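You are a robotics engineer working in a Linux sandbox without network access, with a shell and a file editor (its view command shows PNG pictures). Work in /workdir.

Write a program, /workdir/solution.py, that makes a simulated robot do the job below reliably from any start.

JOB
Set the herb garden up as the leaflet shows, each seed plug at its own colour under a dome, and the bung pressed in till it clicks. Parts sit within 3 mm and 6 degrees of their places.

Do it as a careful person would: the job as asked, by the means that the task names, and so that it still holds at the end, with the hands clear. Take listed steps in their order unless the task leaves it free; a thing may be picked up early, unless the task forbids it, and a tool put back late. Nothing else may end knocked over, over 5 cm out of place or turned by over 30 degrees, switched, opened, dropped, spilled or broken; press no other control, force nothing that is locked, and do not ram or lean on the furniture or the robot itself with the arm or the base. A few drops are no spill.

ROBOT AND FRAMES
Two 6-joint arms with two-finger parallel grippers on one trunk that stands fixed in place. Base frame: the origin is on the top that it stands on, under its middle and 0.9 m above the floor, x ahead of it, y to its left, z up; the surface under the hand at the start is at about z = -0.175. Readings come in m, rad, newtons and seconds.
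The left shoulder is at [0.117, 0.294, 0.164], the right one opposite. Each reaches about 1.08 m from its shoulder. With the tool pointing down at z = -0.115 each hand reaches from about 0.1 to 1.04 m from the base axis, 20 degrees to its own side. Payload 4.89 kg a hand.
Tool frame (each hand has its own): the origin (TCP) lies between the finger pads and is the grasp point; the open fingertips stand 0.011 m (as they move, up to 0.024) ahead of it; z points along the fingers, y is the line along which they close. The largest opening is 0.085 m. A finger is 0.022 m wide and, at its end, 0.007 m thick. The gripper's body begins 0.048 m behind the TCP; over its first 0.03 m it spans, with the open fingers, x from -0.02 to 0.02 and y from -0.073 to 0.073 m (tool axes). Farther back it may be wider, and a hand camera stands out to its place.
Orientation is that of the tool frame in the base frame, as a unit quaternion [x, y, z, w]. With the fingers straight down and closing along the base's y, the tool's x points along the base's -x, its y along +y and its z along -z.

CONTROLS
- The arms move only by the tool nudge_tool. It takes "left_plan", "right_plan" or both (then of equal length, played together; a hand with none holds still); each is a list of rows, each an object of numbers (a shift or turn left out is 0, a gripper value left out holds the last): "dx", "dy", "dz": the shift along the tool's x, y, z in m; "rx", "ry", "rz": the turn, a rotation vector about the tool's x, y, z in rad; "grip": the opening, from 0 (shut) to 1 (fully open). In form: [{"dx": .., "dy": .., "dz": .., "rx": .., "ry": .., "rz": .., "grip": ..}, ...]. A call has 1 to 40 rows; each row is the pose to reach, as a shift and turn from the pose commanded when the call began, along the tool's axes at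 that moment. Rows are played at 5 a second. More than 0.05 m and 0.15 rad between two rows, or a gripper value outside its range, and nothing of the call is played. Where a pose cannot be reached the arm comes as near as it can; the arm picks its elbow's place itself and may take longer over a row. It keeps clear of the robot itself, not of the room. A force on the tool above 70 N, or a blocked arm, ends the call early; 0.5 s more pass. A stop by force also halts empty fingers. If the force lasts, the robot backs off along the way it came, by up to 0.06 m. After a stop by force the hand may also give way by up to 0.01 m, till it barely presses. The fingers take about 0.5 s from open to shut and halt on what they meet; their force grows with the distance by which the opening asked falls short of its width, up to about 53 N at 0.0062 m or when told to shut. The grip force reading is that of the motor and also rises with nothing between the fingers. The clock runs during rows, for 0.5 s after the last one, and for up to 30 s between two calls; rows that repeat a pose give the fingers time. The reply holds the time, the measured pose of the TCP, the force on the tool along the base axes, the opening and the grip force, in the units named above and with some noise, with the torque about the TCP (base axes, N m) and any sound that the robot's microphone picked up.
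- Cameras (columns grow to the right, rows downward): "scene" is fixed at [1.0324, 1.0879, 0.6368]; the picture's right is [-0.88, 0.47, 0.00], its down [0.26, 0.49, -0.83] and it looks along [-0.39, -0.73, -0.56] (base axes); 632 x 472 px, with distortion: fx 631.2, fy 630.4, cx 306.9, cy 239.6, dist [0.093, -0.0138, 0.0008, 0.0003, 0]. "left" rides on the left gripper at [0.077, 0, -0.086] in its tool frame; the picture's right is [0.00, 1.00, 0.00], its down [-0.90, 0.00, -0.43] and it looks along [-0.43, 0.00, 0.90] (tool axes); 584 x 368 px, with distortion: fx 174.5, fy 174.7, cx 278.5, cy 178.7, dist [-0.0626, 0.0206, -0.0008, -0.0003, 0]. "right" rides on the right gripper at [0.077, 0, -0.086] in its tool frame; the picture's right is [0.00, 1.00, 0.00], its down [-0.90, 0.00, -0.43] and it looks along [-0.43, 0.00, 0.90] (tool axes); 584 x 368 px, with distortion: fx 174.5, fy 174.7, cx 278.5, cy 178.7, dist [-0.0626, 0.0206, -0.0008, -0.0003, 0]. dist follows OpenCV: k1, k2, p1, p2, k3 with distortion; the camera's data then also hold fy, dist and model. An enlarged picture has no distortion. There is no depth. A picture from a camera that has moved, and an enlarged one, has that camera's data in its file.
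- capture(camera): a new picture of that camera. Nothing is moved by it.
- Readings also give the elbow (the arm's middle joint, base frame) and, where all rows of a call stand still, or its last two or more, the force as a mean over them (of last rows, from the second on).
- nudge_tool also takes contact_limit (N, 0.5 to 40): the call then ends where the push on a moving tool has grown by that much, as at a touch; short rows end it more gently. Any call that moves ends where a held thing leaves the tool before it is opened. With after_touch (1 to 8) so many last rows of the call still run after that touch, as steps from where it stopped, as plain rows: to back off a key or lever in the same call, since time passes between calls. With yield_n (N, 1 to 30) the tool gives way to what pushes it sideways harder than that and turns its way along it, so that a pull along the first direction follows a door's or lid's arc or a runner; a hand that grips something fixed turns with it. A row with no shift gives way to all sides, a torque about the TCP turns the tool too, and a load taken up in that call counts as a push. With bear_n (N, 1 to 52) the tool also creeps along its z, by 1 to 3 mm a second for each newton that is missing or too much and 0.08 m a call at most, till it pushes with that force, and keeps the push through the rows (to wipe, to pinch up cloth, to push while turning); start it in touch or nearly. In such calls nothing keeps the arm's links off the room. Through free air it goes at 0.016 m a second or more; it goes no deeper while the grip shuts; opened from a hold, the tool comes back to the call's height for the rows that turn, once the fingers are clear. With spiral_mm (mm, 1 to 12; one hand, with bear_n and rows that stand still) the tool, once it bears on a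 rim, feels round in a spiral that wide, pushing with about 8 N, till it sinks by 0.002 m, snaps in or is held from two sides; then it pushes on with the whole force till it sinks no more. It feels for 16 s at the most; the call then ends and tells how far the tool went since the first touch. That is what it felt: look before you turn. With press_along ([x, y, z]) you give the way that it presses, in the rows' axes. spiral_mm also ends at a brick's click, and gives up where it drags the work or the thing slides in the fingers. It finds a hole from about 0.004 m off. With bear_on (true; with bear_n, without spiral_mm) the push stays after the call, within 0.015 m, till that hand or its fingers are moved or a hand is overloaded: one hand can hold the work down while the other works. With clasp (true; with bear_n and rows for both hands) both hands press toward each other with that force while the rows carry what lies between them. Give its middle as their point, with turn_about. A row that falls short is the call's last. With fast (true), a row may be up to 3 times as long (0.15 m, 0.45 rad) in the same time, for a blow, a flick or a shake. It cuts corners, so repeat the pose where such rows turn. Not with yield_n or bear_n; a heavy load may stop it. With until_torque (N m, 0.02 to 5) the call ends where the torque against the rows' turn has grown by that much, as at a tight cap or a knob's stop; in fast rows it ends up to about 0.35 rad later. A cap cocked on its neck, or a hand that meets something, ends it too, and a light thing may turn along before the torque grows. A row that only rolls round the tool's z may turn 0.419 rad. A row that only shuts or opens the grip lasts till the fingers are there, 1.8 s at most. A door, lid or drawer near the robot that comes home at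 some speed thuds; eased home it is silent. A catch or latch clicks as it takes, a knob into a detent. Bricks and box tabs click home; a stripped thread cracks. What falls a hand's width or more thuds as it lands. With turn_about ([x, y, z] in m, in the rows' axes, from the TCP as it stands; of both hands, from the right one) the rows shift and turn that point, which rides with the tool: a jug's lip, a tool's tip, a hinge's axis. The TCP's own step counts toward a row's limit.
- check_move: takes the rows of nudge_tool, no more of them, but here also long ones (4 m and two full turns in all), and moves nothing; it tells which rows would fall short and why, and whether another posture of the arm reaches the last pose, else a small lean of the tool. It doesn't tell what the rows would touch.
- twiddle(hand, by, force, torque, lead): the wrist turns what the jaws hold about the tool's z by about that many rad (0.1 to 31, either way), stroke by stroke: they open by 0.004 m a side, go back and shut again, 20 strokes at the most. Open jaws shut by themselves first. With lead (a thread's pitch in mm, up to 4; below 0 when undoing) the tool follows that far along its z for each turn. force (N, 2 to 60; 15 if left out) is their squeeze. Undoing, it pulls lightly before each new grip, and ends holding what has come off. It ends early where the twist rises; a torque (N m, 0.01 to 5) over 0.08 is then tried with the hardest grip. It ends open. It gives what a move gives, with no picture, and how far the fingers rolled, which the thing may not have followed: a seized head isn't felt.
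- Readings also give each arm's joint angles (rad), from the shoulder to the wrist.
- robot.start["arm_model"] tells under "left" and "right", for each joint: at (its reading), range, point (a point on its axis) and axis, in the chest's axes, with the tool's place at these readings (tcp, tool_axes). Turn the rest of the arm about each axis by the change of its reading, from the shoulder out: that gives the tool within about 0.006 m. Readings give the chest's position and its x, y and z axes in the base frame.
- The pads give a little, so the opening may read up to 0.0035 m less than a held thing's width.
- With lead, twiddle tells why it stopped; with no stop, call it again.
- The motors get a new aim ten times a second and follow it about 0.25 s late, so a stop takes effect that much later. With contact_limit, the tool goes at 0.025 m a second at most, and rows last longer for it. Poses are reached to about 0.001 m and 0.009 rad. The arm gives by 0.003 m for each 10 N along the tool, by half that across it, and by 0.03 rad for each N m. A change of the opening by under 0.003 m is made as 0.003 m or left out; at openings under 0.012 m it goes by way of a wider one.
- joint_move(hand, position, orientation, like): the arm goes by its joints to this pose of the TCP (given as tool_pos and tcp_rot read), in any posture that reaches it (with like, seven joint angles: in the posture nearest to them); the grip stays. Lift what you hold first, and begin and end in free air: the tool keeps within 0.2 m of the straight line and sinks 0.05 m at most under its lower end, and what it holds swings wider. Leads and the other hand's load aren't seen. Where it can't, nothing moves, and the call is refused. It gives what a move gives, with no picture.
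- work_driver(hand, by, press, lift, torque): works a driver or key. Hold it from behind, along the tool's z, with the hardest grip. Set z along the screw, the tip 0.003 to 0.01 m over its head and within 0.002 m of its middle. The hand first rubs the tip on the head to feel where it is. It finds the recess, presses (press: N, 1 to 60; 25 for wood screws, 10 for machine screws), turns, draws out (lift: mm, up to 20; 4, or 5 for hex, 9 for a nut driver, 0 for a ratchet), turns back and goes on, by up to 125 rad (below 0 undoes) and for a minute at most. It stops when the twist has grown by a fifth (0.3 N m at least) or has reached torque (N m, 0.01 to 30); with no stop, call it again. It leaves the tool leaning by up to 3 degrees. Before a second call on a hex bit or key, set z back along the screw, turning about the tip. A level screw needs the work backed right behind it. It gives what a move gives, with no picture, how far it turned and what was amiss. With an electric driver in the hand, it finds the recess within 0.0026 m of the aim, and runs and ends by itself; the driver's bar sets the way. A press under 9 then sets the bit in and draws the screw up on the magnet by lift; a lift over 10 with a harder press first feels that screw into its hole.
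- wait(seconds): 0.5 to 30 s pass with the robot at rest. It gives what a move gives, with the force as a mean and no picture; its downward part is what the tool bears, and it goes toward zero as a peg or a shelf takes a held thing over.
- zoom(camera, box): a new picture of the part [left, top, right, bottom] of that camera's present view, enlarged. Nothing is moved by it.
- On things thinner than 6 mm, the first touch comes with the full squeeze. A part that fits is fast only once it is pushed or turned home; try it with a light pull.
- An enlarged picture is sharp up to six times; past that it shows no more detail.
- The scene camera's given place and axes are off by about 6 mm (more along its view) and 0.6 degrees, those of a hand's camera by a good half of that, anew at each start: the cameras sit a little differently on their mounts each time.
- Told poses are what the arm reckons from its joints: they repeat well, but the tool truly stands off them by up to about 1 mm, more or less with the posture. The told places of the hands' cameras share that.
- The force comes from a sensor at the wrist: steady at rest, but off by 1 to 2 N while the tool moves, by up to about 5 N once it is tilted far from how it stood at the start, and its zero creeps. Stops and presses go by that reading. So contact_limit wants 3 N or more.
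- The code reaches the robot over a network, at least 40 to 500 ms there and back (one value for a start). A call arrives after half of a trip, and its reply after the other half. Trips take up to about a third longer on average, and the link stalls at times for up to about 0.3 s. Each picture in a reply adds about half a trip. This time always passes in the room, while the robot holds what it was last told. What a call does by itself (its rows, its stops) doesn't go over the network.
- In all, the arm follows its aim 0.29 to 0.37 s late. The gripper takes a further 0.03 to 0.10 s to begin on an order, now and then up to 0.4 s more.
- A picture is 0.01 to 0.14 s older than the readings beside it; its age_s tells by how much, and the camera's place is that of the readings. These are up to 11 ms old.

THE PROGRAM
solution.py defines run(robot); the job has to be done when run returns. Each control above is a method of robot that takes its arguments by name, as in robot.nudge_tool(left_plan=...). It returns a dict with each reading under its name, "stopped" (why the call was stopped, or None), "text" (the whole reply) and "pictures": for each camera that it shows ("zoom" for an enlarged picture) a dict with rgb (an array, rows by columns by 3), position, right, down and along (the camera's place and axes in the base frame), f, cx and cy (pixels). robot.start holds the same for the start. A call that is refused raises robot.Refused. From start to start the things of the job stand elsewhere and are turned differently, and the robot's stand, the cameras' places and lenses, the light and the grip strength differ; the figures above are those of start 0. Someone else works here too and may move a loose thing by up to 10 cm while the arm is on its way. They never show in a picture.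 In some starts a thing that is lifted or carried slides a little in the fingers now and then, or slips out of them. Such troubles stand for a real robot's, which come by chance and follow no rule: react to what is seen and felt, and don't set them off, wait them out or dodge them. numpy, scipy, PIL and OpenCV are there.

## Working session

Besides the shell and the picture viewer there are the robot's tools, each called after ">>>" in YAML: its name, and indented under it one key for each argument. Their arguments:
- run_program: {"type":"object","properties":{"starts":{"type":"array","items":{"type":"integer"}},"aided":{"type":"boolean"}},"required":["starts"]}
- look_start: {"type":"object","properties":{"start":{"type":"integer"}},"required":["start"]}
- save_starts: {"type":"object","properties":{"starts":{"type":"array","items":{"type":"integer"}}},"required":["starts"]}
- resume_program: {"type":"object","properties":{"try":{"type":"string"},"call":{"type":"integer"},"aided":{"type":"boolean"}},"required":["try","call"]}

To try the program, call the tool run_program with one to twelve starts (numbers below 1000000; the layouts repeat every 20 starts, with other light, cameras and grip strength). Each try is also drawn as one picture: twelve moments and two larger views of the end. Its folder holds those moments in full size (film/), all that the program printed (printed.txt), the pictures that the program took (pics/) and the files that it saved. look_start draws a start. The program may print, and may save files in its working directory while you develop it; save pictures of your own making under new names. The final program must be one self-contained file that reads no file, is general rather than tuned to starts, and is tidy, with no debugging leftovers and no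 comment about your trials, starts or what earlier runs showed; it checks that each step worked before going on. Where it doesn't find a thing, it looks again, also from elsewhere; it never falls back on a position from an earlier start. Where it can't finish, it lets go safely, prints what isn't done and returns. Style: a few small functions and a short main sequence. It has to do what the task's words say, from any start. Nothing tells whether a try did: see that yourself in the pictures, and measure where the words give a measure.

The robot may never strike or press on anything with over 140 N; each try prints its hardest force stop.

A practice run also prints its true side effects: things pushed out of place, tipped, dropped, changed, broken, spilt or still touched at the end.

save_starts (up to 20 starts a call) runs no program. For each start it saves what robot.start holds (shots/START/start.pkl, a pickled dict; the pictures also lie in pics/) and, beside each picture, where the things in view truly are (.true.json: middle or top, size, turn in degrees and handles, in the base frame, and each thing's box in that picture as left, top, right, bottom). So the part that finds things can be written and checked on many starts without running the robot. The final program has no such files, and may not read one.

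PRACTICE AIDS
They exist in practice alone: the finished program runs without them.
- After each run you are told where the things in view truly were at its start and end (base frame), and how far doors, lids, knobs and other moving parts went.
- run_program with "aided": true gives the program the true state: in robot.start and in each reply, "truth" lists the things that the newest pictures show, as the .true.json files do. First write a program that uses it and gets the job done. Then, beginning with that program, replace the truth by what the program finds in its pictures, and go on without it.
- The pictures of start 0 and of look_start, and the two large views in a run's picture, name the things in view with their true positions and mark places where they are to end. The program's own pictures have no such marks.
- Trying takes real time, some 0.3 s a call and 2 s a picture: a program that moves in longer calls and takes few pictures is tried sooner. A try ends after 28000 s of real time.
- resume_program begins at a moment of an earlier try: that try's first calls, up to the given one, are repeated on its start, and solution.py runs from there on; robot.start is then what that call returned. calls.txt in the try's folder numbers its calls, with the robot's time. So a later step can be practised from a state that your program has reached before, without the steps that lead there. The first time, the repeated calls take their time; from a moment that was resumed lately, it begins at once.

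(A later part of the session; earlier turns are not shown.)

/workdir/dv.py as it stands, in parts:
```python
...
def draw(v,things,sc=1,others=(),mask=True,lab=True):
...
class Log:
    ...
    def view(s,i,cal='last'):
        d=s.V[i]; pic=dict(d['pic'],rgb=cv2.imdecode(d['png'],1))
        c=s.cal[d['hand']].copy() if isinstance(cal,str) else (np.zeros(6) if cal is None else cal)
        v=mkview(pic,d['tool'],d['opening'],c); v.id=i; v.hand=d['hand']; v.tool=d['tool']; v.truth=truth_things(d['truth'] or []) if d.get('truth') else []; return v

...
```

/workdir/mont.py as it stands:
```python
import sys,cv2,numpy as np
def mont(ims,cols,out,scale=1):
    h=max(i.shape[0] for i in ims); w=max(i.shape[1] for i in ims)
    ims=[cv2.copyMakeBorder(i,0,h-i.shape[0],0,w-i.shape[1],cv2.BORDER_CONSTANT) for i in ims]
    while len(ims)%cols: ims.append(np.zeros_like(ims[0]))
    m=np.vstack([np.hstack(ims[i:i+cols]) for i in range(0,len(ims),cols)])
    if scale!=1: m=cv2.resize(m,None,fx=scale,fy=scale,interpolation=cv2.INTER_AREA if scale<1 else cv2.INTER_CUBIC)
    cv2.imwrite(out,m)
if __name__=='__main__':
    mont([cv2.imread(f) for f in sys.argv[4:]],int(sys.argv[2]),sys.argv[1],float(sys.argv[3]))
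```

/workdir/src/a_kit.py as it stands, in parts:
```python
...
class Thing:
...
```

```bash
cd /workdir; cat src/e_main.py dev.py dv.py build.sh
```

```text
# ---------------------------------------------------------------- picking and placing

# where the fingertips go on the part (x, y, z), and its width there
GRASPS = {'pump': (0, 0, 20, 32), 'deck': (0, -29, 9, 11), 'cup': (0, 0, 33.5, 35), 'dome': (0, 0, 5, 44),
          'bung': (0, 0, 10, 22), 'post': (0, 0, 100, 16), 'lamp': (0, 0, 5, 30),
          **{seed: (0, 0, 42, 17.2) for seed in SEEDS}}
SEATED = np.array([10 * MM, 10 * MM, .5 * MM, 0, 0, .05])
IN_HAND = np.array([2 * MM, .5 * MM, 4 * MM, .01, .08, .01])


@dataclass(eq=False)
class Place:
    """Where a part belongs: its offset from its host, and how far it slides in (mm)."""
    kind: str
    host: 'Place'
    offset: tuple
    depth: float
    thing: Thing = None

    def poses(self):
        """The poses in which the part sits right."""
        seat = self.host.thing.pose @ frame(np.array(self.offset) * MM)
        count = SHAPES[self.kind].turns or 24
        return [seat @ spin(2 * PI * k / count) for k in range(count)]

    def nearest(self, pose):
        """The right pose that is least turned from this one."""
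        seat = min(self.poses(), key=lambda seat: np.linalg.norm(turn_of(inverse(seat) @ pose)))
        return seat if SHAPES[self.kind].turns else seat @ spin(turn_of(inverse(seat) @ pose)[2])


def width_of(kind):
    return GRASPS[kind][3] * MM


def grasps(kind):
    """Tool frames in the part's frame, each with the cost of its lean."""
    x, y, z, width = np.array(GRASPS[kind]) * MM
    count = {0: 24, 1: 2, 4: 4}[SHAPES[kind].turns]
    for lean, turn in product((0, .17, -.17, .35, -.35), range(count)):
        tool = pointing((x, y, z + (4 + 11 * abs(np.sin(lean))) * MM), PI / 2 + 2 * PI * turn / count, lean)
        yield tool @ frame((0, 0, 4 * MM - finger_reach(width))), abs(lean)


def overlook(tool, height):
    """A pose above and beside the tool's, from which the camera sees past the fingers."""
    return frame(carry(spin(heading(tool)), (.025, .02, height))) @ tool


def pick_height(bench, thing, tool):
    return max(bench.level + .1, thing.points()[:, 2].max() + .045) + .024 - tool[2, 3]


def way_cost(bench, arm, tool, height, kind, ignore=None):
    """The cost of looking at a spot and going down to it with the fingers just open."""
    poses = [tool, raised(tool, height / 3), raised(tool, height * 2 / 3), overlook(tool, height)]
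    return max(bench.cost(arm, pose, width_of(kind) + 9 * MM, ignore=ignore) for pose in poses)


def best_seat(bench, arm, place, hold):
    """The cost and tool pose of the easiest way to seat a part that is held so."""
    tools = [seat @ inverse(hold) for seat in place.poses()]
    return min(((way_cost(bench, arm, tool, (place.depth + 55) * MM, place.kind, place.host.thing), tool)
                for tool in tools), key=lambda way: way[0])


def best_grasp(bench, things, place):
    """The cost, arm, thing and tool frame on it that serve best both to pick and to seat the part."""
    options = [(bench.cost(arm, thing.pose @ grasp, width_of(place.kind) + 9 * MM, ignore=thing) + lean
                + .3 * abs(thing.pose[1, 3] - arm.base[1]) + max(.55 - thing.score, 0), arm, thing, grasp)
               for thing in things for arm in bench.arms for grasp, lean in grasps(place.kind)]
    best = (9, None, None, None)
    for least, arm, thing, grasp in sorted(options, key=lambda option: option[0])[:40]:
        if least + .03 > best[0]:
            break
        tool = thing.pose @ grasp
        pick = way_cost(bench, arm, tool, pick_height(bench, thing, tool), place.kind, thing)
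        total = least + max(pick - .06, 0) + max(best_seat(bench, arm, place, inverse(grasp))[0] - .06, 0)
        best = min(best, (total, arm, thing, grasp), key=lambda option: option[0])
    return best


def inspect(bench, arm, thing):
    """Measures the thing and notes its neighbours. Tells whether it is there."""
    centre = thing.pose[:3, 3]
    view = arm.look(np.vstack([thing.points(), ground(centre, .07, .14, centre[2] + .02).reshape(-1, 3)]))
    bench.loose.remove(thing)
    fit(thing, [view], (8, 4, 2, 1, .6), STANDING * (1, 1, 1, 0, 0, thing.shape.turns > 0))
    bench.scan(arm, SMALL, centre, .11, view)
    if thing.score < .33:
        bench.scan(arm, [thing.kind], centre, .25)
        return False
    bench.loose = [other for other in bench.loose if not other.overlaps(thing)] + [thing]
    return True


def fetch(bench, place):
    """Picks a part for the place and returns the arm that holds it."""
    width = width_of(place.kind)
    for _ in range(10):
        things = bench.candidates(place.kind)
        if not things:
            raise Stuck(f'no {place.kind} was found')
        cost, arm, thing, grasp = best_grasp(bench, things, place)
        if arm is None:
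            raise Stuck(f'the {place.kind} is out of reach')
        aimed = thing.pose @ grasp
        height = pick_height(bench, thing, aimed)
        expected = way_cost(bench, arm, aimed, height, place.kind, thing)
        if not bench.travel(arm, overlook(aimed, height), width + 9 * MM) or not inspect(bench, arm, thing):
            continue
        tool = thing.pose @ grasp
        if gap(tool, aimed) > 12 * MM or way_cost(bench, arm, tool, height, place.kind, thing) > max(expected + .2, .5):
            continue
        arm.move(raised(tool, height))
        arm.settle(raised(tool, height - 30 * MM))
        if not arm.feel(tool, 4, 4 * MM):
            arm.grip(width - 4 * MM)
            if abs(arm.opening - width + MM) < 2.6 * MM:
                bench.loose.remove(thing)
                arm.held, arm.hold = thing, inverse(arm.pose) @ thing.pose
                arm.hold[1, 3] = inverse(grasp)[1, 3]
                return arm
            arm.grip(width + 9 * MM)
        arm.move(raised(tool, height))
    raise Stuck(f'the {place.kind} could not be picked up')


def measure(bench, arm, place, tool):
    """Measures the held part and its place. Returns the tool pose that seats it, or None if the part is gone."""
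    part, host = arm.held, place.host.thing
    part.pose = arm.pose @ arm.hold
    seat = place.nearest(tool @ arm.hold)
    mouth = raised(seat, place.depth * MM)[:3, 3]
    view = arm.look(np.vstack([part.points(), ground(mouth, .045, .09, mouth[2]).reshape(-1, 3)]))
    freedom = IN_HAND * (1, 1, 1, 1, 1, part.shape.turns > 0)
    if fit(part, [view], (8, 4, 2, 1, .6, .4), freedom, arm.pose @ frame((0, 0, .015))).score < .2:
        return None
    arm.hold = inverse(arm.pose) @ part.pose
    bench.track(arm, view)
    if host.kind != 'deck' and len(bench.built) > 2:
        lean = .02 * (host.kind == 'post')
        seen = fit(Thing(host.kind, host.pose), [view], (2, 1, .6), (MM, MM, .3 * MM, lean, lean, .02 * bool(host.shape.turns)),
                   others=[thing for thing in bench.built + [part] if thing is not host])
        host.pose = seen.pose if seen.score > .3 else host.pose
    return place.nearest(tool @ arm.hold) @ inverse(arm.hold)


def press_home(arm):
    """Presses harder and harder till a click is heard."""
    return any('click' in arm.nudge([{}] * 12, bear_n=force)['text'] for force in (15, 30, 50))


def seat(bench, arm, place):
    """Carries the held part to its place and eases it in. Tells whether it went home."""
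    depth = place.depth * MM
    _, tool = best_seat(bench, arm, place, arm.hold)
    for _ in range(4):
        aimed = tool
        bench.travel(arm, overlook(aimed, depth + 55 * MM))
        tool = measure(bench, arm, place, aimed)
        if tool is None:
            return False
        if gap(arm.pose, overlook(tool, depth + 55 * MM)) > 12 * MM:
            continue
        arm.move(raised(tool, depth + 55 * MM))
        arm.settle(raised(tool, depth + 10 * MM))
        tool = measure(bench, arm, place, tool)
        if tool is None:
            return False
        arm.settle(raised(tool, depth + 4 * MM))
        arm.feel(raised(tool, -TOL), 5)
        if place.kind == 'bung' and press_home(arm):
            return True
        if place.kind != 'bung' and (arm.pose - tool)[2, 3] < TOL:
            return True
        arm.move(raised(tool, depth + 20 * MM))
    return False


def let_go(bench, arm):
    """Opens the fingers and draws the hand up clear of the part."""
    part, tool = arm.held, arm.pose
    part.pose = tool @ arm.hold
    arm.grip(width_of(part.kind) + 8 * MM)
    arm.held = None
    height = part.points()[:, 2].max() + .07 - tool[2, 3]
    arm.follow(between(tool, raised(tool, height), .015) + [raised(tool, height)])
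    arm.move(overlook(tool, height))
    return part


def sits_right(bench, arm, place, part):
    """Checks by sight that the part is in its place."""
    centre = part.pose[:3, 3]
    view = arm.look(np.vstack([part.points(), ground(centre, .05, .1, part.points()[:, 2].mean()).reshape(-1, 3)]))
    bench.track(arm, view)
    part.pose = right = place.nearest(part.pose)
    fit(part, [view], (4, 2, 1, .6), (2 * MM, 2 * MM, 2 * MM, .03, .03, .03 * bool(part.shape.turns)), others=bench.built)
    return part.score > .2 and gap(part.pose, right) < TOL and np.linalg.norm(turn_of(inverse(right) @ part.pose)) < .09


def assemble(bench, place):
    for _ in range(1):
        arm = fetch(bench, place)
        seated = seat(bench, arm, place)
        part = let_go(bench, arm)
        if sits_right(bench, arm, place, part) or True:
            place.thing = part
            bench.built.append(part)
            return
    raise Stuck(f'the {place.kind} would not go in')


def colours_of(view, deck):
    """The seed colour that is marked beside each hole."""
    hues = [np.angle(np.mean(np.exp(1j * np.radians(view.sample(view.hsv[..., 0], carry(
        deck.pose, [((x + k) * MM, y * MM, 6 * MM) for k in range(-10, 11, 2)]))[0])))) for x, y in MARKS]
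    return max(permutations(SEEDS), key=lambda seeds: sum(np.cos(hue - np.radians(COLOURS[seed][0]))
                                                          for hue, seed in zip(hues, seeds)))


TOL = 8 * MM


def steps(bench):
    """The places in the leaflet's order."""
    tank = Place('tank', None, (0, 0, 0), 0, bench.survey())
    yield Place('pump', tank, (*CRADLE, 4), 17)
    yield (deck := Place('deck', tank, (0, 0, 64), 6))
    cups = [Place('cup', deck, (*hole, -23.5), 29.5) for hole in HOLES]
    yield from cups
    for cup, seed in zip(cups, SEEDS):
        yield Place(seed, cup, (0, 0, 3), 39)
    for cup in cups:
        yield Place('dome', cup, (0, 0, 32), 10)
    yield Place('bung', deck, (*BUNG_HOLE, -1), 7)
    yield (post := Place('post', tank, (*SOCKET, 20), 50))
    yield Place('lamp', post, (0, 0, 123), 22)


def run(robot):
    bench = Bench(robot)
    try:
        for place in steps(bench):
            assemble(bench, place)
    except Stuck as reason:
        print('Not done:', reason)
    return bench

# ================================================================ dev hooks
import pickle as _pk, time as _tm
LOG = dict(views=[], fits=[], notes=[])
def _f(p):
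    z = p[:3, 2]
    return '(%.1f %.1f %.1f) yaw %.1f tilt %.1f' % (*(p[:3, 3] * 1000), np.degrees(np.arctan2(p[1, 0], p[0, 0])), np.degrees(np.arccos(min(abs(z[2]), 1))))
_look = Arm.look
def _look2(self, points=None):
    v = _look(self, points); v.id = len(LOG['views'])
    LOG['views'].append(dict(hand=self.name, tool=self.pose, opening=self.opening, cal=self.correction.copy(), told=v.told, truth=LOG.get('truth'), t=self.readings['t'],
                             pic={k: x for k, x in LOG['pic'].items() if k != 'rgb'}, png=cv2.imencode('.png', LOG['pic']['rgb'])[1]))
    return v
Arm.look = _look2
_fit = fit
def fit(thing, views, widths, *a, **k):
    first = thing.pose.copy(); r = _fit(thing, views, widths, *a, **k)
    import sys
    who = sys._getframe(1).f_code.co_name
    if who != 'find' or thing.score > .2: LOG['fits'].append(dict(who=who, kind=thing.kind, views=[v.id for v in views], first=first, pose=thing.pose.copy(), score=thing.score, others=[(o.kind, o.pose.copy()) for o in k.get('others', ())]))
    if who not in ('find', '<listcomp>'):
        d = inverse(first) @ thing.pose
        print('  fit', who, thing.kind, [v.id for v in views], _f(thing.pose), 'score %.2f' % thing.score, 'moved', ((thing.pose - first)[:3, 3] * 1000).round(1), np.degrees(turn_of(d)).round(1),
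              ('cal', (k['camera'] * 1000).round(1)) if k.get('camera') is not None else '')
    return r
class _Spy:
    def __init__(s, r): s.r = r; s.start = r.start; s.Refused = r.Refused; s.n = 0
    def __getattr__(s, name):
        def call(**k):
            rep = getattr(s.r, name)(**k); s.n += 1
            if rep.get('pictures'): LOG['pic'] = list(rep['pictures'].values())[0]; LOG['truth'] = rep.get('truth')
            extra = {a: b for a, b in rep.items() if not a.startswith(('left_', 'right_', 'chest')) and a not in ('t', 'text', 'stopped', 'pictures', 'truth') and 'joints allow' not in a}
            h = 'left' if 'left_plan' in k else 'right'
            if name == 'nudge_tool' and (rep['stopped'] or extra or len(k) > 1 or len(k[h + '_plan'][0]) < 3):
                print('  #%d t%.0f' % (s.n, rep['t']), h, {a: b for a, b in k.items() if 'plan' not in a}, rep[h + '_tool_pos'], 'F', rep[h + '_wrist_force'], 'open', rep[h + '_opening'], rep[h + '_grip_force'], (rep['stopped'] or '')[:110], extra or '')
            LOG['notes'].append((s.n, name, rep['text']))
            return rep
        return call
_assemble = assemble
def assemble(bench, place):
    print('==', place.kind, place.offset, 'cpu %.0f' % _tm.process_time())
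    if place.kind == 'pump':
        for t in bench.loose + bench.scenery: print('  loose', t.kind, _f(t.pose), round(t.score, 2))
    return _assemble(bench, place)
_bg = best_grasp
def best_grasp(bench, things, place):
    r = _bg(bench, things, place)
    if r[1]: print('  plan cost %.2f' % r[0], r[1].name, _f(r[2].pose), 'tool', _f(r[2].pose @ r[3] @ DOWN), 'of', len(things))
    return r
_lg = let_go
def let_go(bench, arm):
    p = arm.pose @ arm.hold
    print('  let go at', _f(p), 'in tank', _f(inverse(bench.built[0].pose) @ p))
    return _lg(bench, arm)
_sr = sits_right
def sits_right(bench, arm, place, part):
    r = _sr(bench, arm, place, part); print('  sits', r, 'in tank', _f(inverse(bench.built[0].pose) @ part.pose)); return r
_run = run
def run(robot):
    t0 = _tm.time(); c0 = _tm.process_time()
    try:
        b = _run(_Spy(robot))
    finally:
        LOG.pop('pic', 0); _pk.dump(LOG, open('log.pkl', 'wb')); print('\n' * 60 + 'real %.0f s cpu %.0f s' % (_tm.time() - t0, _tm.process_time() - c0))
import numpy as np, cv2, pickle, json, time
from sol import *
from mont import mont
def tool_of(d,h):
    T=np.eye(4); T[:3,:3]=Rotation.from_quat(d[h+'_tcp_rot']).as_matrix(); T[:3,3]=d[h+'_tool_pos']; return T
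def mkview(pic,tool,op,cal=None):
    v=View(pic,tool,op,np.zeros(6) if cal is None else cal); v.rgb=pic['rgb']; return v
def draw(v,things,sc=1,others=(),mask=True,lab=True):
    im=np.ascontiguousarray(v.rgb[...,::-1])
    if mask:
        c,_=cv2.findContours(v.clear.astype(np.uint8),cv2.RETR_LIST,cv2.CHAIN_APPROX_NONE); im=cv2.drawContours(im.copy(),c,-1,(255,255,0),1)
    im=cv2.resize(im,None,fx=sc,fy=sc,interpolation=cv2.INTER_CUBIC)
    for t in things:
        P=v.edges(t,[o for o in others if o is not t])[0]; U=v.project(P)
        for u in U:
            if abs(u).max()<3000: cv2.circle(im,(int(((u[0]+.5)*sc-.5)*16),int(((u[1]+.5)*sc-.5)*16)),12,(255,0,255),-1,cv2.LINE_AA,4)
        u=v.project(t.pose[:3,3])*sc
        if lab and abs(u).max()<3000: cv2.putText(im,'%s %.2f'%(t.kind[:4],t.score),(int(u[0])+8,int(u[1])),0,0.4,(0,255,255),1,cv2.LINE_AA)
    return im
NAMES={'herb garden tank':'tank','little water pump':'pump','planting deck':'deck','black net cup':'cup','clear sprouting dome':'dome','basil seed plug':'green','dill seed plug':'yellow','thyme seed plug':'red','chive seed plug':'purple','mint seed plug':'blue'}
def truth_things(T):
    out=[]
    for t in T:
        k=NAMES.get(t['name'])
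        if k:
            p=frame([*t['centre'][:2],t['foot_top_z'][0]],(0,0,np.radians(t['yaw'])))
            if k=='tank': p=p@frame((0,-.017,0))
            out.append(Thing(k,p))
    return out
def yaw_of(p): return np.degrees(np.arctan2(p[1,0],p[0,0]))
import glob
class Log:
    def __init__(s,run):
        s.dir=glob.glob(f'/workdir/runs/{run}*')[0]; s.L=pickle.load(open(s.dir+'/log.pkl','rb')); s.V=s.L['views']; s.fits=s.L['fits']
        s.cal={h:np.zeros(6) for h in('left','right')}
        for v in s.V: s.cal[v['hand']]=v['cal']
    def view(s,i,cal='last'):
        d=s.V[i]; pic=dict(d['pic'],rgb=cv2.imdecode(d['png'],1))
        c=s.cal[d['hand']].copy() if isinstance(cal,str) else (np.zeros(6) if cal is None else cal)
        v=mkview(pic,d['tool'],d['opening'],c); v.id=i; v.hand=d['hand']; v.tool=d['tool']; v.truth=truth_things(d['truth'] or []) if d.get('truth') else []; return v

def recal(L,TT):
    """calibrate offline from views 6..13 with the tank started at its true pose"""
    for idx in ((6,7,8,9),(10,11,12,13)):
        h=L.V[idx[0]]['hand']; c=np.zeros(6); vs=[L.view(i,c) for i in idx]; t=Thing('tank',TT[0].pose.copy())
        fit(t,vs,(12,8,5,3,2,1.5,1),STANDING*(1,1,1,1,1,1),camera=c); L.cal[h]=c; print(h,(c*1000).round(1),round(t.score,2),((t.pose-TT[0].pose)[:3,3]*1000).round(1))
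def truth0(r):
    n=int(r.split('start')[1])%20
    return truth_things(json.load(open(f'/workdir/shots/{n}/pics/000_scene.true.json'))['things'])

from scipy.optimize import least_squares
import sol
def tune(kind,build,p0,items,widths,free=(1,1,0,0,0,1),quiet=False):
    """items: list of (pose, views, others). Fits shape params (dict) and poses together."""
    keys=list(p0); p=np.array([p0[k] for k in keys],float); free=np.flatnonzero(free); poses=[it[0].copy() for it in items]
    mk=lambda p: build(type('P',(),dict(zip(keys,p))))
    for w in widths:
        SHAPES[kind]=mk(p); M=[]
        for n,(pose,it) in enumerate(zip(poses,items)):
            t=Thing(kind,pose)
            for v in it[1]:
                pts,px,nr,wt=v.match(t,w*MM,it[2] if len(it)>2 else ())
                if not len(pts): continue
                eye=carry(inverse(pose),v.pose[:3,3]); rows=t.shape.edges(eye)[:,:3]
                idx=np.linalg.norm(pts[:,None]-rows,axis=2).argmin(1); M.append((n,v,eye,idx,px,nr,np.sqrt(wt),rows))
        # linearise the shape
        D=[]
        for j in range(len(p)):
            q=p.copy(); q[j]+=1e-3; sh=mk(q); d=[]
            for m in M:
                r=sh.edges(m[2])[:,:3]; near=np.linalg.norm(m[7][m[3]][:,None]-r,axis=2).argmin(1); e=(r[near]-m[7][m[3]])/1e-3; e[np.linalg.norm(e,axis=1)>.02]=0; d.append(e)
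            D.append(d)
        def mv(x,n):
            u=np.zeros(6); u[free]=x[len(p)+n*len(free):][:len(free)]; return poses[n]@frame(u[:3]*MM,u[3:]*.01)
        def res(x):
            out=[]
            for i,(n,v,eye,idx,px,nr,wt,rows) in enumerate(M):
                P=rows[idx]+sum(D[j][i]*x[j] for j in range(len(p))); out.append(((v.project(carry(mv(x,n),P))-px)*nr).sum(1)*wt)
            return np.concatenate(out+[x*.05])
        r=least_squares(res,np.zeros(len(p)+len(items)*len(free)),loss='cauchy',f_scale=max(.6,.15*w*MM/items[0][1][0].pixel(poses[0][:3,3])),max_nfev=8)
        poses=[mv(r.x,n) for n in range(len(items))]; p=p+r.x[:len(p)]
    SHAPES[kind]=mk(p); print(kind,{k:round(float(x),2) for k,x in zip(keys,p)},'med res',np.median(abs(r.fun)).round(2))
    return [Thing(kind,q,judge(Thing(kind,q),it[1])) for q,it in zip(poses,items)]
#!/bin/bash
# build.sh [dev-file...] : sol.py = clean program, solution.py = sol.py + dev hooks
cd /workdir; cat src/[a-e]_*.py > sol.py; cat sol.py "$@" > solution.py
```

```bash
cd /workdir; cut -c1-260 runs/008_start1/printed.txt | head -190; ls runs/008_start1 runs/008_start1/film
```

```text
  fit true_camera tank [6, 7, 8, 9] (570.4 -54.2 -174.9) yaw 73.2 tilt 0.0 score 0.61 moved [ 0.9 -1.2  2.1] [0. 0. 0.] ('cal', array([-0.8,  2.8,  2.4,  0.3, -2.8,  0.3]))
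  fit true_camera tank [10, 11, 12, 13] (570.0 -53.5 -174.7) yaw 72.9 tilt 0.0 score 0.66 moved [-0.3  0.7  0.3] [ 0.   0.  -0.3] ('cal', array([-0.2, -0.1,  4.7, -1.6, -2.5,  4.6]))
  fit survey leaflet [0, 1, 2, 3, 4, 5] (353.4 151.2 -177.2) yaw 90.8 tilt 59.3 score 0.57 moved [7.2 0.7 3.2] [ 0.  -0.6 -0.5] 
== pump (-60, 0, 4) cpu 39
  loose pump (615.4 -257.6 -174.1) yaw 0.0 tilt 0.0 0.51
  loose deck (420.3 -369.6 -170.2) yaw 93.5 tilt 0.0 0.54
  loose cup (403.9 158.0 -171.3) yaw 0.0 tilt 0.0 0.53
  loose cup (554.3 159.4 -172.1) yaw 0.0 tilt 0.0 0.6
  loose cup (480.3 221.8 -170.6) yaw 0.0 tilt 0.0 0.63
  loose cup (407.2 286.3 -170.3) yaw 0.0 tilt 0.0 0.66
  loose cup (481.4 352.4 -172.1) yaw 0.0 tilt 0.0 0.69
  loose dome (449.0 -316.7 -176.1) yaw 0.0 tilt 0.0 0.31
  loose dome (552.4 286.0 -171.2) yaw 0.0 tilt 0.0 0.48
  loose dome (398.5 -276.1 -174.8) yaw 0.0 tilt 0.0 0.48
  loose dome (625.7 349.3 -170.0) yaw 0.0 tilt 0.0 0.49
  loose dome (405.8 349.5 -170.9) yaw 0.0 tilt 0.0 0.51
  loose bung (723.4 -372.8 -174.7) yaw 0.0 tilt 0.0 0.55
  loose post (552.3 -262.2 -171.6) yaw -1.6 tilt 0.0 0.4
  loose lamp (504.8 -399.4 -170.4) yaw 93.2 tilt 0.0 0.33
  loose green (480.9 287.6 -171.9) yaw 0.0 tilt 0.0 0.37
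  loose yellow (403.8 220.4 -173.0) yaw 0.0 tilt 0.0 0.5
  loose purple (605.5 258.2 -170.8) yaw 0.0 tilt 0.0 0.36
  loose leaflet (353.4 151.2 -177.2) yaw 90.8 tilt 59.3 0.57
  plan cost 0.10 right (615.4 -257.6 -174.1) yaw 0.0 tilt 0.0 tool (615.4 -257.6 -130.7) yaw -45.0 tilt 0.0 of 1
  fit inspect pump [14] (615.7 -257.3 -172.5) yaw 0.0 tilt 0.0 score 0.72 moved [0.4 0.3 1.6] [0. 0. 0.] 
  #43 t142 right {'contact_limit': 4} [0.6161, -0.2581, -0.1291] F [0.4, 0.4, 1.3] open 0.0414 0.0  
  #44 t144 right {} [0.6161, -0.258, -0.129] F [0.6, 0.7, 1.3] open 0.0319 17.7  
  fit measure pump [15] (571.4 -85.7 -98.4) yaw 58.0 tilt 1.1 score 0.54 moved [0.4 0.7 1.3] [-0.7 -0.4  0. ] 
  fit track tank [15] (569.7 -53.1 -174.6) yaw 72.9 tilt 0.0 score 0.55 moved [-0.3  0.4  0.1] [0. 0. 0.] 
  fit measure pump [16] (551.6 -110.1 -143.4) yaw 58.1 tilt 0.2 score 0.60 moved [-0.   0.2  0.5] [-0. -0.  0.] 
  fit track tank [16] (569.7 -52.9 -174.4) yaw 72.9 tilt 0.0 score 0.23 moved [0.  0.2 0.2] [ 0.  0. -0.] 
  fit track tank [17] (569.8 -51.1 -175.9) yaw 73.2 tilt 0.0 score 0.51 moved [-0. -0.  0.] [ 0.  0. -0.] 
  fit track tank [17] (613.9 -126.9 -173.1) yaw -15.5 tilt 0.0 score 0.49 moved [-0.1 -0.3 -0. ] [ 0.  0. -0.] 
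  fit track tank [17] (536.7 -42.4 -173.5) yaw 98.7 tilt 0.0 score 0.07 moved [0.3 0.1 0. ] [0.  0.  0.4] 
  #56 t163 right {'contact_limit': 5} [0.5537, -0.1094, -0.1209] F [0.0, 0.0, 1.1] open 0.0319 17.2 stopped in row 9 (right hand): the force on the tool changed by as much as was asked; the commanded pose now l {'stopped in row 9 (right hand)': "the force on t
  fit measure pump [18] (572.2 -83.5 -100.2) yaw 57.7 tilt 0.1 score 0.68 moved [ 0.2 -0.4 -0.2] [-0. -0. -0.] 
  fit track tank [18] (570.2 -51.8 -175.9) yaw 73.5 tilt 0.0 score 0.53 moved [ 0.4 -0.7  0. ] [0.  0.  0.3] 
  fit measure pump [19] (552.0 -109.3 -145.0) yaw 57.7 tilt 0.1 score 0.64 moved [-0.3 -0.1  0.2] [-0.1  0.   0. ] 
  fit track tank [19] (570.2 -53.1 -175.9) yaw 73.0 tilt 0.0 score 0.21 moved [ 0.1 -1.3 -0. ] [ 0.   0.  -0.5] 
  fit track tank [20] (611.7 -129.2 -174.8) yaw -17.1 tilt 0.0 score 0.57 moved [-0. -0.  0.] [ 0.  0. -0.] 
  fit track tank [20] (569.7 -51.2 -176.1) yaw 73.1 tilt 0.0 score 0.57 moved [-0.  -0.  -0.1] [ 0.   0.  -0.1] 
  fit track tank [20] (536.4 -42.1 -173.0) yaw 98.2 tilt 0.0 score 0.13 moved [-0.3  0.1 -0. ] [0.  0.  0.4] 
  #69 t182 right {'contact_limit': 5} [0.5552, -0.1115, -0.114] F [-1.3, 0.8, -0.4] open 0.0319 17.5 stopped in row 5 (right hand): the force on the tool changed by as much as was asked; the commanded pose now l {'stopped in row 5 (right hand)': "the force on 
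  fit measure pump [21] (574.1 -86.9 -99.5) yaw 57.7 tilt 0.4 score 0.70 moved [ 0.1  0.4 -0.6] [ 0.1  0.1 -0. ] 
  fit track tank [21] (611.9 -129.3 -174.7) yaw -16.7 tilt 0.0 score 0.33 moved [ 0.2 -0.1  0.1] [0.  0.  0.3] 
  fit measure pump [22] (555.0 -112.4 -144.0) yaw 57.7 tilt 0.6 score 0.65 moved [ 0.3 -0.3  0.1] [-0.1 -0.1 -0. ] 
  fit track tank [22] (615.1 -127.7 -174.7) yaw -17.1 tilt 0.0 score 0.27 moved [3.2 1.6 0. ] [ 0.   0.  -0.4] 
  #81 t199 right {'contact_limit': 5} [0.5591, -0.1103, -0.1108] F [-0.2, 0.4, 1.5] open 0.0319 17.8 stopped in row 4 (right hand): the force on the tool changed by as much as was asked; the commanded pose now l {'stopped in row 4 (right hand)': "the force on 
  fit measure pump [23] (577.4 -85.3 -98.9) yaw 58.3 tilt 0.2 score 0.71 moved [-0.1 -0.  -0.1] [-0. -0. -0.] 
  fit track tank [23] (614.2 -130.3 -174.8) yaw -17.9 tilt 0.0 score 0.45 moved [-0.9 -2.6 -0.1] [ 0.   0.  -0.7] 
  fit measure pump [24] (556.1 -111.8 -143.3) yaw 58.2 tilt 0.3 score 0.66 moved [-0.1 -0.1  0.8] [-0.1 -0.1  0. ] 
  fit track tank [24] (614.3 -130.1 -174.8) yaw -17.7 tilt 0.0 score 0.25 moved [0.2 0.3 0. ] [0.  0.  0.1] 
  #93 t217 right {'contact_limit': 5} [0.5573, -0.1121, -0.1115] F [-0.7, 0.5, 0.9] open 0.0319 17.8 stopped in row 4 (right hand): the force on the tool changed by as much as was asked; the commanded pose now l {'stopped in row 4 (right hand)': "the force on 
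  let go at (558.0 -112.1 -133.7) yaw 58.3 tilt 0.2 in tank (-59.1 0.0 41.1) yaw 76.0 tilt 0.2
  #95 t220 right {} [0.5589, -0.1122, -0.0924] F [-0.2, 0.3, 0.4] open 0.0399 0.1  
  fit track tank [25] (615.4 -129.8 -174.7) yaw -17.1 tilt 0.0 score 0.25 moved [1.1 0.3 0.1] [0.  0.  0.6] 
  fit track tank [26] (571.3 -54.3 -175.6) yaw 72.5 tilt 0.0 score 0.53 moved [ 0.2  0.1 -0. ] [0.  0.  0.1] 
  fit track tank [26] (570.7 -54.4 -176.1) yaw -107.9 tilt 0.0 score 0.21 moved [-0.   0.2  0. ] [ 0.   0.  -0.1] 
  fit track tank [26] (555.4 -119.1 -181.6) yaw 72.8 tilt 0.0 score 0.14 moved [-0.   0.2 -0.1] [0. 0. 0.] 
  fit sits_right pump [25] (551.9 -112.1 -172.2) yaw 58.2 tilt 1.5 score 0.00 moved [-1.5 -0.6 -0.5] [ 0.1 -1.5  0. ] 
  sits False in tank (-61.0 1.2 3.5) yaw -14.3 tilt 1.5
== deck (0, 0, 64) cpu 43
  plan cost 0.30 right (420.3 -369.6 -170.2) yaw 93.5 tilt 0.0 tool (445.8 -368.0 -135.1) yaw 3.5 tilt 9.7 of 1
  fit inspect deck [27] (420.1 -369.8 -170.4) yaw 93.5 tilt 0.0 score 0.81 moved [-0.2 -0.3 -0.2] [ 0.  0. -0.] 
  #106 t241 right {'contact_limit': 4} [0.4457, -0.3686, -0.1356] F [-0.6, 0.3, 1.1] open 0.0201 0.1  
  #107 t242 right {} [0.4455, -0.3685, -0.1356] F [-0.8, 0.5, 3.6] open 0.0122 27.9  
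  fit measure deck [28] (600.7 -42.2 -50.6) yaw 72.3 tilt 0.2 score 0.72 moved [-0.2  0.5  0.3] [ 0.2 -0.1 -0.2] 
  fit track tank [28] (571.6 -55.1 -175.9) yaw 72.9 tilt 0.0 score 0.28 moved [ 0.2 -0.7 -0.2] [0.  0.  0.4] 
  fit measure deck [29] (571.9 -54.9 -95.3) yaw 72.8 tilt 0.2 score 0.74 moved [ 0.1  0.3 -0.1] [-0.   0.1  0. ] 
  fit track tank [29] (572.1 -53.6 -175.8) yaw 72.9 tilt 0.0 score 0.51 moved [0.6 1.4 0. ] [ 0.  0. -0.] 
  #119 t263 right {'contact_limit': 5} [0.5963, -0.0614, -0.0708] F [-1.6, 0.7, 0.4] open 0.0122 36.2 stopped in row 5 (right hand): the force on the tool changed by as much as was asked; the commanded pose now l {'stopped in row 5 (right hand)': "the force on
  let go at (572.0 -53.3 -105.5) yaw 72.9 tilt 0.1 in tank (0.3 0.2 70.4) yaw -0.0 tilt 0.1
  #120 t264 right {} [0.5973, -0.0618, -0.0708] F [0.1, 0.2, 0.7] open 0.0194 0.2  
  fit track tank [30] (572.3 -52.5 -176.2) yaw 72.9 tilt 0.0 score 0.36 moved [ 0.2  1.1 -0.4] [0. 0. 0.] 
  fit sits_right deck [30] (569.2 -52.3 -112.6) yaw 73.0 tilt 0.0 score 0.83 moved [-3.2  0.2 -0.3] [ 0. -0.  0.] 
  sits True in tank (-0.8 3.1 63.7) yaw 0.0 tilt 0.0
== cup (-92, 24, -23.5) cpu 44
  plan cost 0.02 left (481.4 352.4 -172.1) yaw 0.0 tilt 0.0 tool (481.4 352.4 -115.5) yaw 15.0 tilt 0.0 of 5
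  fit inspect cup [31] (476.9 351.2 -164.9) yaw 0.0 tilt 0.0 score 0.73 moved [-4.5 -1.3  7.3] [0. 0. 0.] 
  #132 t291 left {'contact_limit': 4} [0.477, 0.3506, -0.1088] F [-1.1, -0.4, 1.1] open 0.0437 0.1  
  #133 t293 left {} [0.4773, 0.3507, -0.1071] F [-0.2, -0.1, 6.5] open 0.0308 1.0  
  #134 t295 left {} [0.4771, 0.3506, -0.1062] F [0.0, 0.0, 1.0] open 0.0437 0.1  
  plan cost 0.02 left (476.9 351.2 -164.9) yaw 0.0 tilt 0.0 tool (476.9 351.2 -108.3) yaw 15.0 tilt 0.0 of 5
  fit inspect cup [32] (477.5 350.9 -167.0) yaw 0.0 tilt 0.0 score 0.71 moved [ 0.5 -0.3 -2.1] [0. 0. 0.] 
  #142 t311 left {'contact_limit': 4} [0.4774, 0.3518, -0.1096] F [-0.5, -0.5, 1.0] open 0.0437 0.0  
  #143 t312 left {} [0.4781, 0.3512, -0.1075] F [-0.6, -1.8, 6.5] open 0.0323 9.3  
  #144 t314 left {} [0.477, 0.3516, -0.0494] F [0.2, -0.6, 0.4] open 0.0308 0.1 stopped in row 3 (left hand): the held thing left the tool; the commanded pose is now the measured one {'stopped in row 3 (left hand)': 'the held thing left the tool; the commanded
  fit measure cup [33] (479.0 351.9 -104.6) yaw 0.0 tilt 1.2 score -0.00 moved [2.7 0.7 4.3] [ 0.4 -1.3  0. ] 
  let go at (476.3 351.2 -108.9) yaw -0.0 tilt 0.2 in tank (357.7 210.4 67.3) yaw -72.9 tilt 0.2
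  #146 t316 left {} [0.477, 0.3516, -0.0494] F [0.2, -0.6, 0.2] open 0.0426 0.2  
  fit track deck [34] (569.2 -52.3 -112.6) yaw 73.0 tilt 0.0 score 0.00 moved [0. 0. 0.] [0. 0. 0.] 
  fit sits_right cup [34] (519.3 -133.2 -136.1) yaw -0.0 tilt 0.0 score 0.00 moved [0. 0. 0.] [ 0. -0.  0.] 
  sits False in tank (-92.8 27.0 40.1) yaw -72.9 tilt 0.0
== cup (0, 24, -23.5) cpu 51
  plan cost 0.06 left (480.3 221.8 -170.6) yaw 0.0 tilt 0.0 tool (480.3 221.8 -114.0) yaw -15.0 tilt 0.0 of 4
  fit inspect cup [36] (477.6 223.9 -165.9) yaw 0.0 tilt 0.0 score 0.71 moved [-2.7  2.1  4.7] [0. 0. 0.] 
  #157 t336 left {'contact_limit': 4} [0.4771, 0.224, -0.1092] F [0.1, -0.4, 1.4] open 0.0426 0.0  
  #158 t337 left {} [0.4775, 0.2241, -0.1072] F [-1.3, -0.4, 7.3] open 0.0308 2.2  
  #159 t339 left {} [0.4774, 0.2239, -0.1064] F [-0.7, -0.2, 0.7] open 0.0437 0.0  
  plan cost 0.06 left (477.6 223.9 -165.9) yaw 0.0 tilt 0.0 tool (477.6 223.9 -109.3) yaw -15.0 tilt 0.0 of 4
  fit inspect cup [37] (477.7 224.2 -163.9) yaw 0.0 tilt 0.0 score 0.70 moved [0.1 0.3 2. ] [0. 0. 0.] 
  #165 t352 left {'contact_limit': 4} [0.4776, 0.2242, -0.1073] F [-0.9, -0.2, 1.0] open 0.0437 0.1  
  #166 t354 left {} [0.4781, 0.2243, -0.1065] F [-0.9, -0.3, 3.6] open 0.0308 0.6  
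  #167 t355 left {} [0.478, 0.2244, -0.1075] F [-0.4, 0.0, 0.3] open 0.0441 0.0  
  plan cost 0.06 left (477.7 224.2 -163.9) yaw 0.0 tilt 0.0 tool (477.7 224.2 -107.3) yaw -15.0 tilt 0.0 of 4
  fit inspect cup [38] (478.6 223.4 -165.8) yaw 0.0 tilt 0.0 score 0.72 moved [ 0.9 -0.8 -1.9] [0. 0. 0.] 
  #175 t371 left {'contact_limit': 4} [0.4784, 0.2223, -0.1091] F [-0.7, -0.2, 1.5] open 0.0441 0.0  
  #176 t372 left {} [0.4787, 0.2225, -0.107] F [-1.5, -1.0, 6.4] open 0.0312 1.3  
  #177 t374 left {} [0.4786, 0.2223, -0.1063] F [-1.1, -0.4, 0.7] open 0.0441 0.1  
  plan cost 0.06 left (478.6 223.4 -165.8) yaw 0.0 tilt 0.0 tool (478.6 223.4 -109.2) yaw -15.0 tilt 0.0 of 4
  fit inspect cup [39] (478.5 224.0 -164.5) yaw 0.0 tilt 0.0 score 0.71 moved [-0.1  0.6  1.2] [0. 0. 0.] 
  #185 t390 left {'contact_limit': 4} [0.4788, 0.2244, -0.1084] F [-1.6, 0.0, 0.3] open 0.0441 0.1  
  #186 t392 left {} [0.4792, 0.2243, -0.1069] F [-0.1, -0.5, 4.9] open 0.0312 1.1  
  #187 t394 left {} [0.4793, 0.2243, -0.1065] F [-0.5, -0.1, 0.7] open 0.0441 0.0  
  plan cost 0.06 left (478.5 224.0 -164.5) yaw 0.0 tilt 0.0 tool (478.5 224.0 -107.9) yaw -15.0 tilt 0.0 of 4
  fit inspect cup [40] (480.1 224.5 -166.9) yaw 0.0 tilt 0.0 score 0.70 moved [ 1.6  0.5 -2.3] [0. 0. 0.] 
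  #195 t409 left {'contact_limit': 4} [0.4807, 0.2253, -0.11] F [-0.4, -0.3, 0.8] open 0.0441 0.1  
  #196 t411 left {} [0.4804, 0.2248, -0.1076] F [-1.1, -2.1, 7.8] open 0.0312 1.9  
  #197 t413 left {} [0.4804, 0.2246, -0.107] F [-0.6, -0.3, 0.8] open 0.0441 0.0  
  plan cost 0.06 left (480.1 224.5 -166.9) yaw 0.0 tilt 0.0 tool (480.1 224.5 -110.3) yaw -15.0 tilt 0.0 of 4
  fit inspect cup [41] (481.6 229.1 -166.5) yaw 0.0 tilt 0.0 score 0.71 moved [1.5 4.6 0.4] [0. 0. 0.] 
  #205 t428 left {'contact_limit': 4} [0.4819, 0.2285, -0.1095] F [-1.0, -0.1, 0.7] open 0.0441 0.0  
  #206 t430 left {} [0.4825, 0.2286, -0.1074] F [-1.0, 0.3, 7.1] open 0.0315 2.5  
  fit measure cup [42] (574.4 -40.0 -56.4) yaw -17.1 tilt 1.6 score -0.01 moved [-2.4  1.4 -3. ] [0.4 1.6 0. ] 
  let go at (576.8 -41.3 -53.4) yaw -17.1 tilt 0.3 in tank (12.0 -1.0 122.8) yaw -90.0 tilt 0.3
  #209 t437 left {} [0.5777, -0.0417, 0.0057] F [-0.4, 0.5, 0.6] open 0.0433 0.0  
  fit track deck [43] (569.8 -53.5 -112.8) yaw 73.2 tilt 0.0 score 0.79 moved [ 0.6 -1.2 -0.3] [0.  0.  0.3] 
  fit sits_right cup [43] (546.9 -45.4 -136.7) yaw -17.1 tilt 0.6 score 0.35 moved [ 0.   1.1 -0.4] [-0.6 -0.2  0. ] 
  sits True in tank (0.3 27.4 39.8) yaw -90.3 tilt 0.6
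== cup (92, 24, -23.5) cpu 66
  plan cost 0.08 left (554.3 159.4 -172.1) yaw 0.0 tilt 0.0 tool (554.3 159.4 -115.5) yaw -15.0 tilt 0.0 of 3
  fit inspect cup [44] (551.4 160.0 -164.7) yaw 0.0 tilt 0.0 score 0.72 moved [-3.   0.6  7.4] [0. 0. 0.] 
  #219 t456 left {'contact_limit': 4} [0.5509, 0.1602, -0.1079] F [-0.4, -0.7, 0.9] open 0.0433 0.0  
  #220 t458 left {} [0.5512, 0.1601, -0.1071] F [-0.5, 0.1, 4.7] open 0.0315 2.5  
  fit measure cup [45] (598.0 22.3 -52.7) yaw -61.9 tilt 1.2 score 0.00 moved [-0.3  0.7 -0.1] [0.4 1.6 0. ] 
  let go at (598.2 21.5 -52.6) yaw -61.9 tilt 0.5 in tank (79.3 -2.4 123.9) yaw -135.1 tilt 0.5
  #223 t464 left {} [0.5981, 0.0221, 0.0049] F [0.0, 0.0, 0.3] open 0.0433 0.1  
  fit track deck [46] (569.7 -54.0 -113.1) yaw 73.3 tilt 0.0 score 0.73 moved [-0.2 -0.5 -0.2] [0.  0.  0.1] 
  fit sits_right cup [46] (573.0 41.4 -136.8) yaw -61.9 tilt 0.3 score 0.30 moved [-0.2  0.3 -0.2] [ 0.1 -0.3  0. ] 
  sits True in tank (91.5 27.4 39.9) yaw -135.1 tilt 0.3
== cup (-46, -26, -23.5) cpu 69
  plan cost 0.08 left (404.2 159.7 -170.1) yaw 0.0 tilt 0.0 tool (404.2 159.7 -113.5) yaw -15.0 tilt 0.0 of 3
  fit inspect cup [47] (404.0 159.3 -167.4) yaw 0.0 tilt 0.0 score 0.70 moved [-0.2 -0.4  2.7] [0. 0. 0.] 
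  #233 t484 left {'contact_limit': 4} [0.4034, 0.1593, -0.1108] F [-0.4, -0.4, 0.9] open 0.0433 0.1  
  #234 t485 left {} [0.4035, 0.1592, -0.1105] F [-0.8, -0.3, 0.7] open 0.0334 16.9  
  fit measure cup [48] (613.7 -101.4 -54.2) yaw -16.4 tilt 1.2 score 0.60 moved [ 0.6 -0.3 -2.5] [-0.3 -1.1 -0. ] 
  fit track deck [48] (570.0 -53.5 -112.8) yaw 73.3 tilt 0.0 score 0.71 moved [0.3 0.4 0.3] [-0. -0. -0.] 
  fit measure cup [49] (580.5 -104.6 -96.3) yaw -16.5 tilt 2.3 score 0.61 moved [-1.9  1.1  0.6] [0.5 2.3 0. ] 
  fit track deck [49] (569.9 -53.5 -112.8) yaw 73.2 tilt 0.0 score 0.51 moved [-0.1  0.1 -0. ] [-0. -0. -0.] 
  #245 t507 left {'contact_limit': 5} [0.5816, -0.1053, -0.0767] F [-0.1, -0.2, 2.1] open 0.0334 16.6 stopped in row 20 (left hand): the force on the tool changed by as much as was asked; the commanded pose now l {'stopped in row 20 (left hand)': "the force on
  let go at (582.1 -105.2 -135.4) yaw -16.9 tilt 0.2 in tank (-46.8 -23.6 41.1) yaw -90.1 tilt 0.2
  #246 t508 left {} [0.5807, -0.1049, -0.0768] F [-0.9, -0.6, 0.9] open 0.0433 0.0  
  fit track deck [50] (570.0 -53.6 -113.0) yaw 73.3 tilt 0.0 score 0.56 moved [ 0.1 -0.1 -0.2] [0. 0. 0.] 
  fit sits_right cup [50] (582.9 -104.8 -133.1) yaw -16.9 tilt 0.9 score 0.74 moved [1.2 0.3 3.4] [ 0.1 -0.9  0. ] 
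  sits True in tank (-46.1 -24.1 43.6) yaw -90.1 tilt 0.9
== cup (46, -26, -23.5) cpu 72
  plan cost 0.15 left (410.3 286.8 -171.6) yaw 0.0 tilt 0.0 tool (410.3 286.8 -115.0) yaw -0.0 tilt 0.0 of 2
  fit inspect cup [51] (403.2 287.7 -164.4) yaw 0.0 tilt 0.0 score 0.75 moved [-7.1  0.9  7.2] [0. 0. 0.] 
  #256 t528 left {'contact_limit': 4} [0.4038, 0.2877, -0.1075] F [-0.9, -0.2, 1.4] open 0.0433 0.1  
  #257 t530 left {} [0.4036, 0.2876, -0.1064] F [-0.5, 0.0, 4.3] open 0.0312 0.5  
  #258 t531 left {} [0.4037, 0.2877, -0.1074] F [-0.9, 0.0, 0.9] open 0.0445 0.0  
  plan cost 0.04 left (403.2 287.7 -164.4) yaw 0.0 tilt 0.0 tool (403.2 287.7 -107.8) yaw -0.0 tilt 0.0 of 2
  fit inspect cup [52] (403.9 288.3 -165.8) yaw 0.0 tilt 0.0 score 0.71 moved [ 0.7  0.5 -1.5] [0. 0. 0.] 
  #266 t546 left {'contact_limit': 4} [0.4042, 0.2882, -0.1087] F [-0.8, -0.3, 0.9] open 0.0445 0.0  
  #267 t552 left {} [0.4046, 0.2881, -0.1069] F [-1.4, -0.4, 6.3] open 0.0315 1.4  
  fit measure cup [53] (635.3 -10.3 -55.5) yaw -32.1 tilt 3.4 score 0.00 moved [-4.6  2.7 -3.4] [-0.   3.7 -0. ] 
  let go at (639.9 -13.0 -52.0) yaw -32.0 tilt 0.3 in tank (58.3 -52.1 124.7) yaw -105.3 tilt 0.3
  #271 t561 left {} [0.6402, -0.0131, 0.0067] F [-1.2, -0.2, 0.4] open 0.0433 0.0  
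  fit track deck [54] (570.0 -53.6 -112.9) yaw 73.3 tilt 0.0 score 0.69 moved [0.  0.  0.2] [-0. -0. -0.] 
  fit sits_right cup [54] (607.9 -15.8 -136.5) yaw -32.0 tilt 0.8 score 0.39 moved [-0.3  1.2 -0.1] [-0.6 -0.5  0. ] 
  sits True in tank (46.3 -22.3 40.1) yaw -105.3 tilt 0.8
== green (0, 0, 3) cpu 76
  plan cost 0.04 left (478.9 287.0 -172.6) yaw 0.0 tilt 0.0 tool (478.9 287.0 -106.2) yaw -0.0 tilt 0.0 of 1
  fit inspect green [55] (479.2 286.8 -173.2) yaw 0.0 tilt 0.0 score 0.71 moved [ 0.2 -0.2 -0.6] [0. 0. 0.] 
  #282 t581 left {'contact_limit': 4} [0.4789, 0.287, -0.1063] F [-0.7, -0.1, 1.0] open 0.0262 0.1  
  #283 t583 left {} [0.4789, 0.287, -0.1064] F [-0.6, 0.0, 1.4] open 0.0152 7.8  
  fit measure green [56] (554.7 -138.8 -40.4) yaw -44.7 tilt 0.7 score 0.00 moved [ 2.1 -0.7 -1.1] [ 0.3 -0.4  0. ] 
  let go at (552.5 -138.1 -39.3) yaw -44.7 tilt 0.3 in tank (-86.7 -4.6 137.3) yaw -117.9 tilt 0.3
  #287 t592 left {} [0.5527, -0.1371, 0.0275] F [-0.1, -0.5, 0.6] open 0.0255 0.0  
  fit track deck [57] (570.0 -53.8 -112.8) yaw 73.2 tilt 0.0 score 0.57 moved [-0.  -0.3  0.1] [-0. -0. -0.] 
  fit sits_right green [57] (518.9 -135.0 -133.3) yaw -44.7 tilt 1.1 score 0.00 moved [-1.6  0.   0. ] [ 0.8 -0.8  0. ] 
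  sits False in tank (-93.2 28.5 43.1) yaw -117.9 tilt 1.1
== yellow (0, 0, 3) cpu 77
  plan cost 0.06 left (405.5 222.1 -173.4) yaw 0.0 tilt 0.0 tool (405.5 222.1 -107.1) yaw -15.0 tilt 0.0 of 1
  fit inspect yellow [58] (405.0 222.6 -172.5) yaw 0.0 tilt 0.0 score 0.72 moved [-0.5  0.5  0.9] [0. 0. 0.] 
  #298 t614 left {'contact_limit': 4} [0.4048, 0.223, -0.1057] F [-1.0, -1.0, 1.6] open 0.0255 0.0  
  #299 t615 left {} [0.4047, 0.223, -0.1057] F [-1.0, -0.8, 1.1] open 0.0152 6.5  
  fit measure yellow [59] (581.7 -44.7 -42.2) yaw -17.0 tilt 2.9 score 0.00 moved [ 2.7 -1.7 -2. ] [-0.7 -2.7 -0. ] 
  let go at (579.0 -43.0 -40.2) yaw -17.1 tilt 0.8 in tank (12.2 -2.4 136.2) yaw -90.3 tilt 0.8
  #302 t622 left {} [0.5792, -0.042, 0.0267] F [-0.8, -0.4, 0.5] open 0.0255 0.0  
runs/008_start1:
calls.txt
film
film.png
log.pkl
pics
printed.txt
solution.py

runs/008_start1/film:
00_0s.png
01_48s.png
02_88s.png
03_137s.png
04_196s.png
05_276s.png
06_385s.png
07_530s.png
08_734s.png
09_868s.png
10_1025s.png
11_1199s.png
```

```bash
cd /workdir; cat mont.py; cat > t3.py <<'E'
import sys
from dv import *
L=Log(sys.argv[1]); cols=int(sys.argv[2]); sc=float(sys.argv[3]); ims=[]
for i in map(int,sys.argv[4:]):
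    v=L.view(i); ts=[Thing(f['kind'],f['pose'],f['score']) for f in L.fits if f['views']==[i] and f['who'] not in('find','<listcomp>')]
    im=draw(v,ts,1,mask=True); cv2.putText(im,str(i),(5,20),0,.7,(0,0,255),2); ims.append(im)
mont(ims,cols,'v/a.png',sc)
E
python3 t3.py 008_start1 3 1 15 16 17 25 26 29
```

```text
import sys,cv2,numpy as np
def mont(ims,cols,out,scale=1):
    h=max(i.shape[0] for i in ims); w=max(i.shape[1] for i in ims)
    ims=[cv2.copyMakeBorder(i,0,h-i.shape[0],0,w-i.shape[1],cv2.BORDER_CONSTANT) for i in ims]
    while len(ims)%cols: ims.append(np.zeros_like(ims[0]))
    m=np.vstack([np.hstack(ims[i:i+cols]) for i in range(0,len(ims),cols)])
    if scale!=1: m=cv2.resize(m,None,fx=scale,fy=scale,interpolation=cv2.INTER_AREA if scale<1 else cv2.INTER_CUBIC)
    cv2.imwrite(out,m)
if __name__=='__main__':
    mont([cv2.imread(f) for f in sys.argv[4:]],int(sys.argv[2]),sys.argv[1],float(sys.argv[3]))
```

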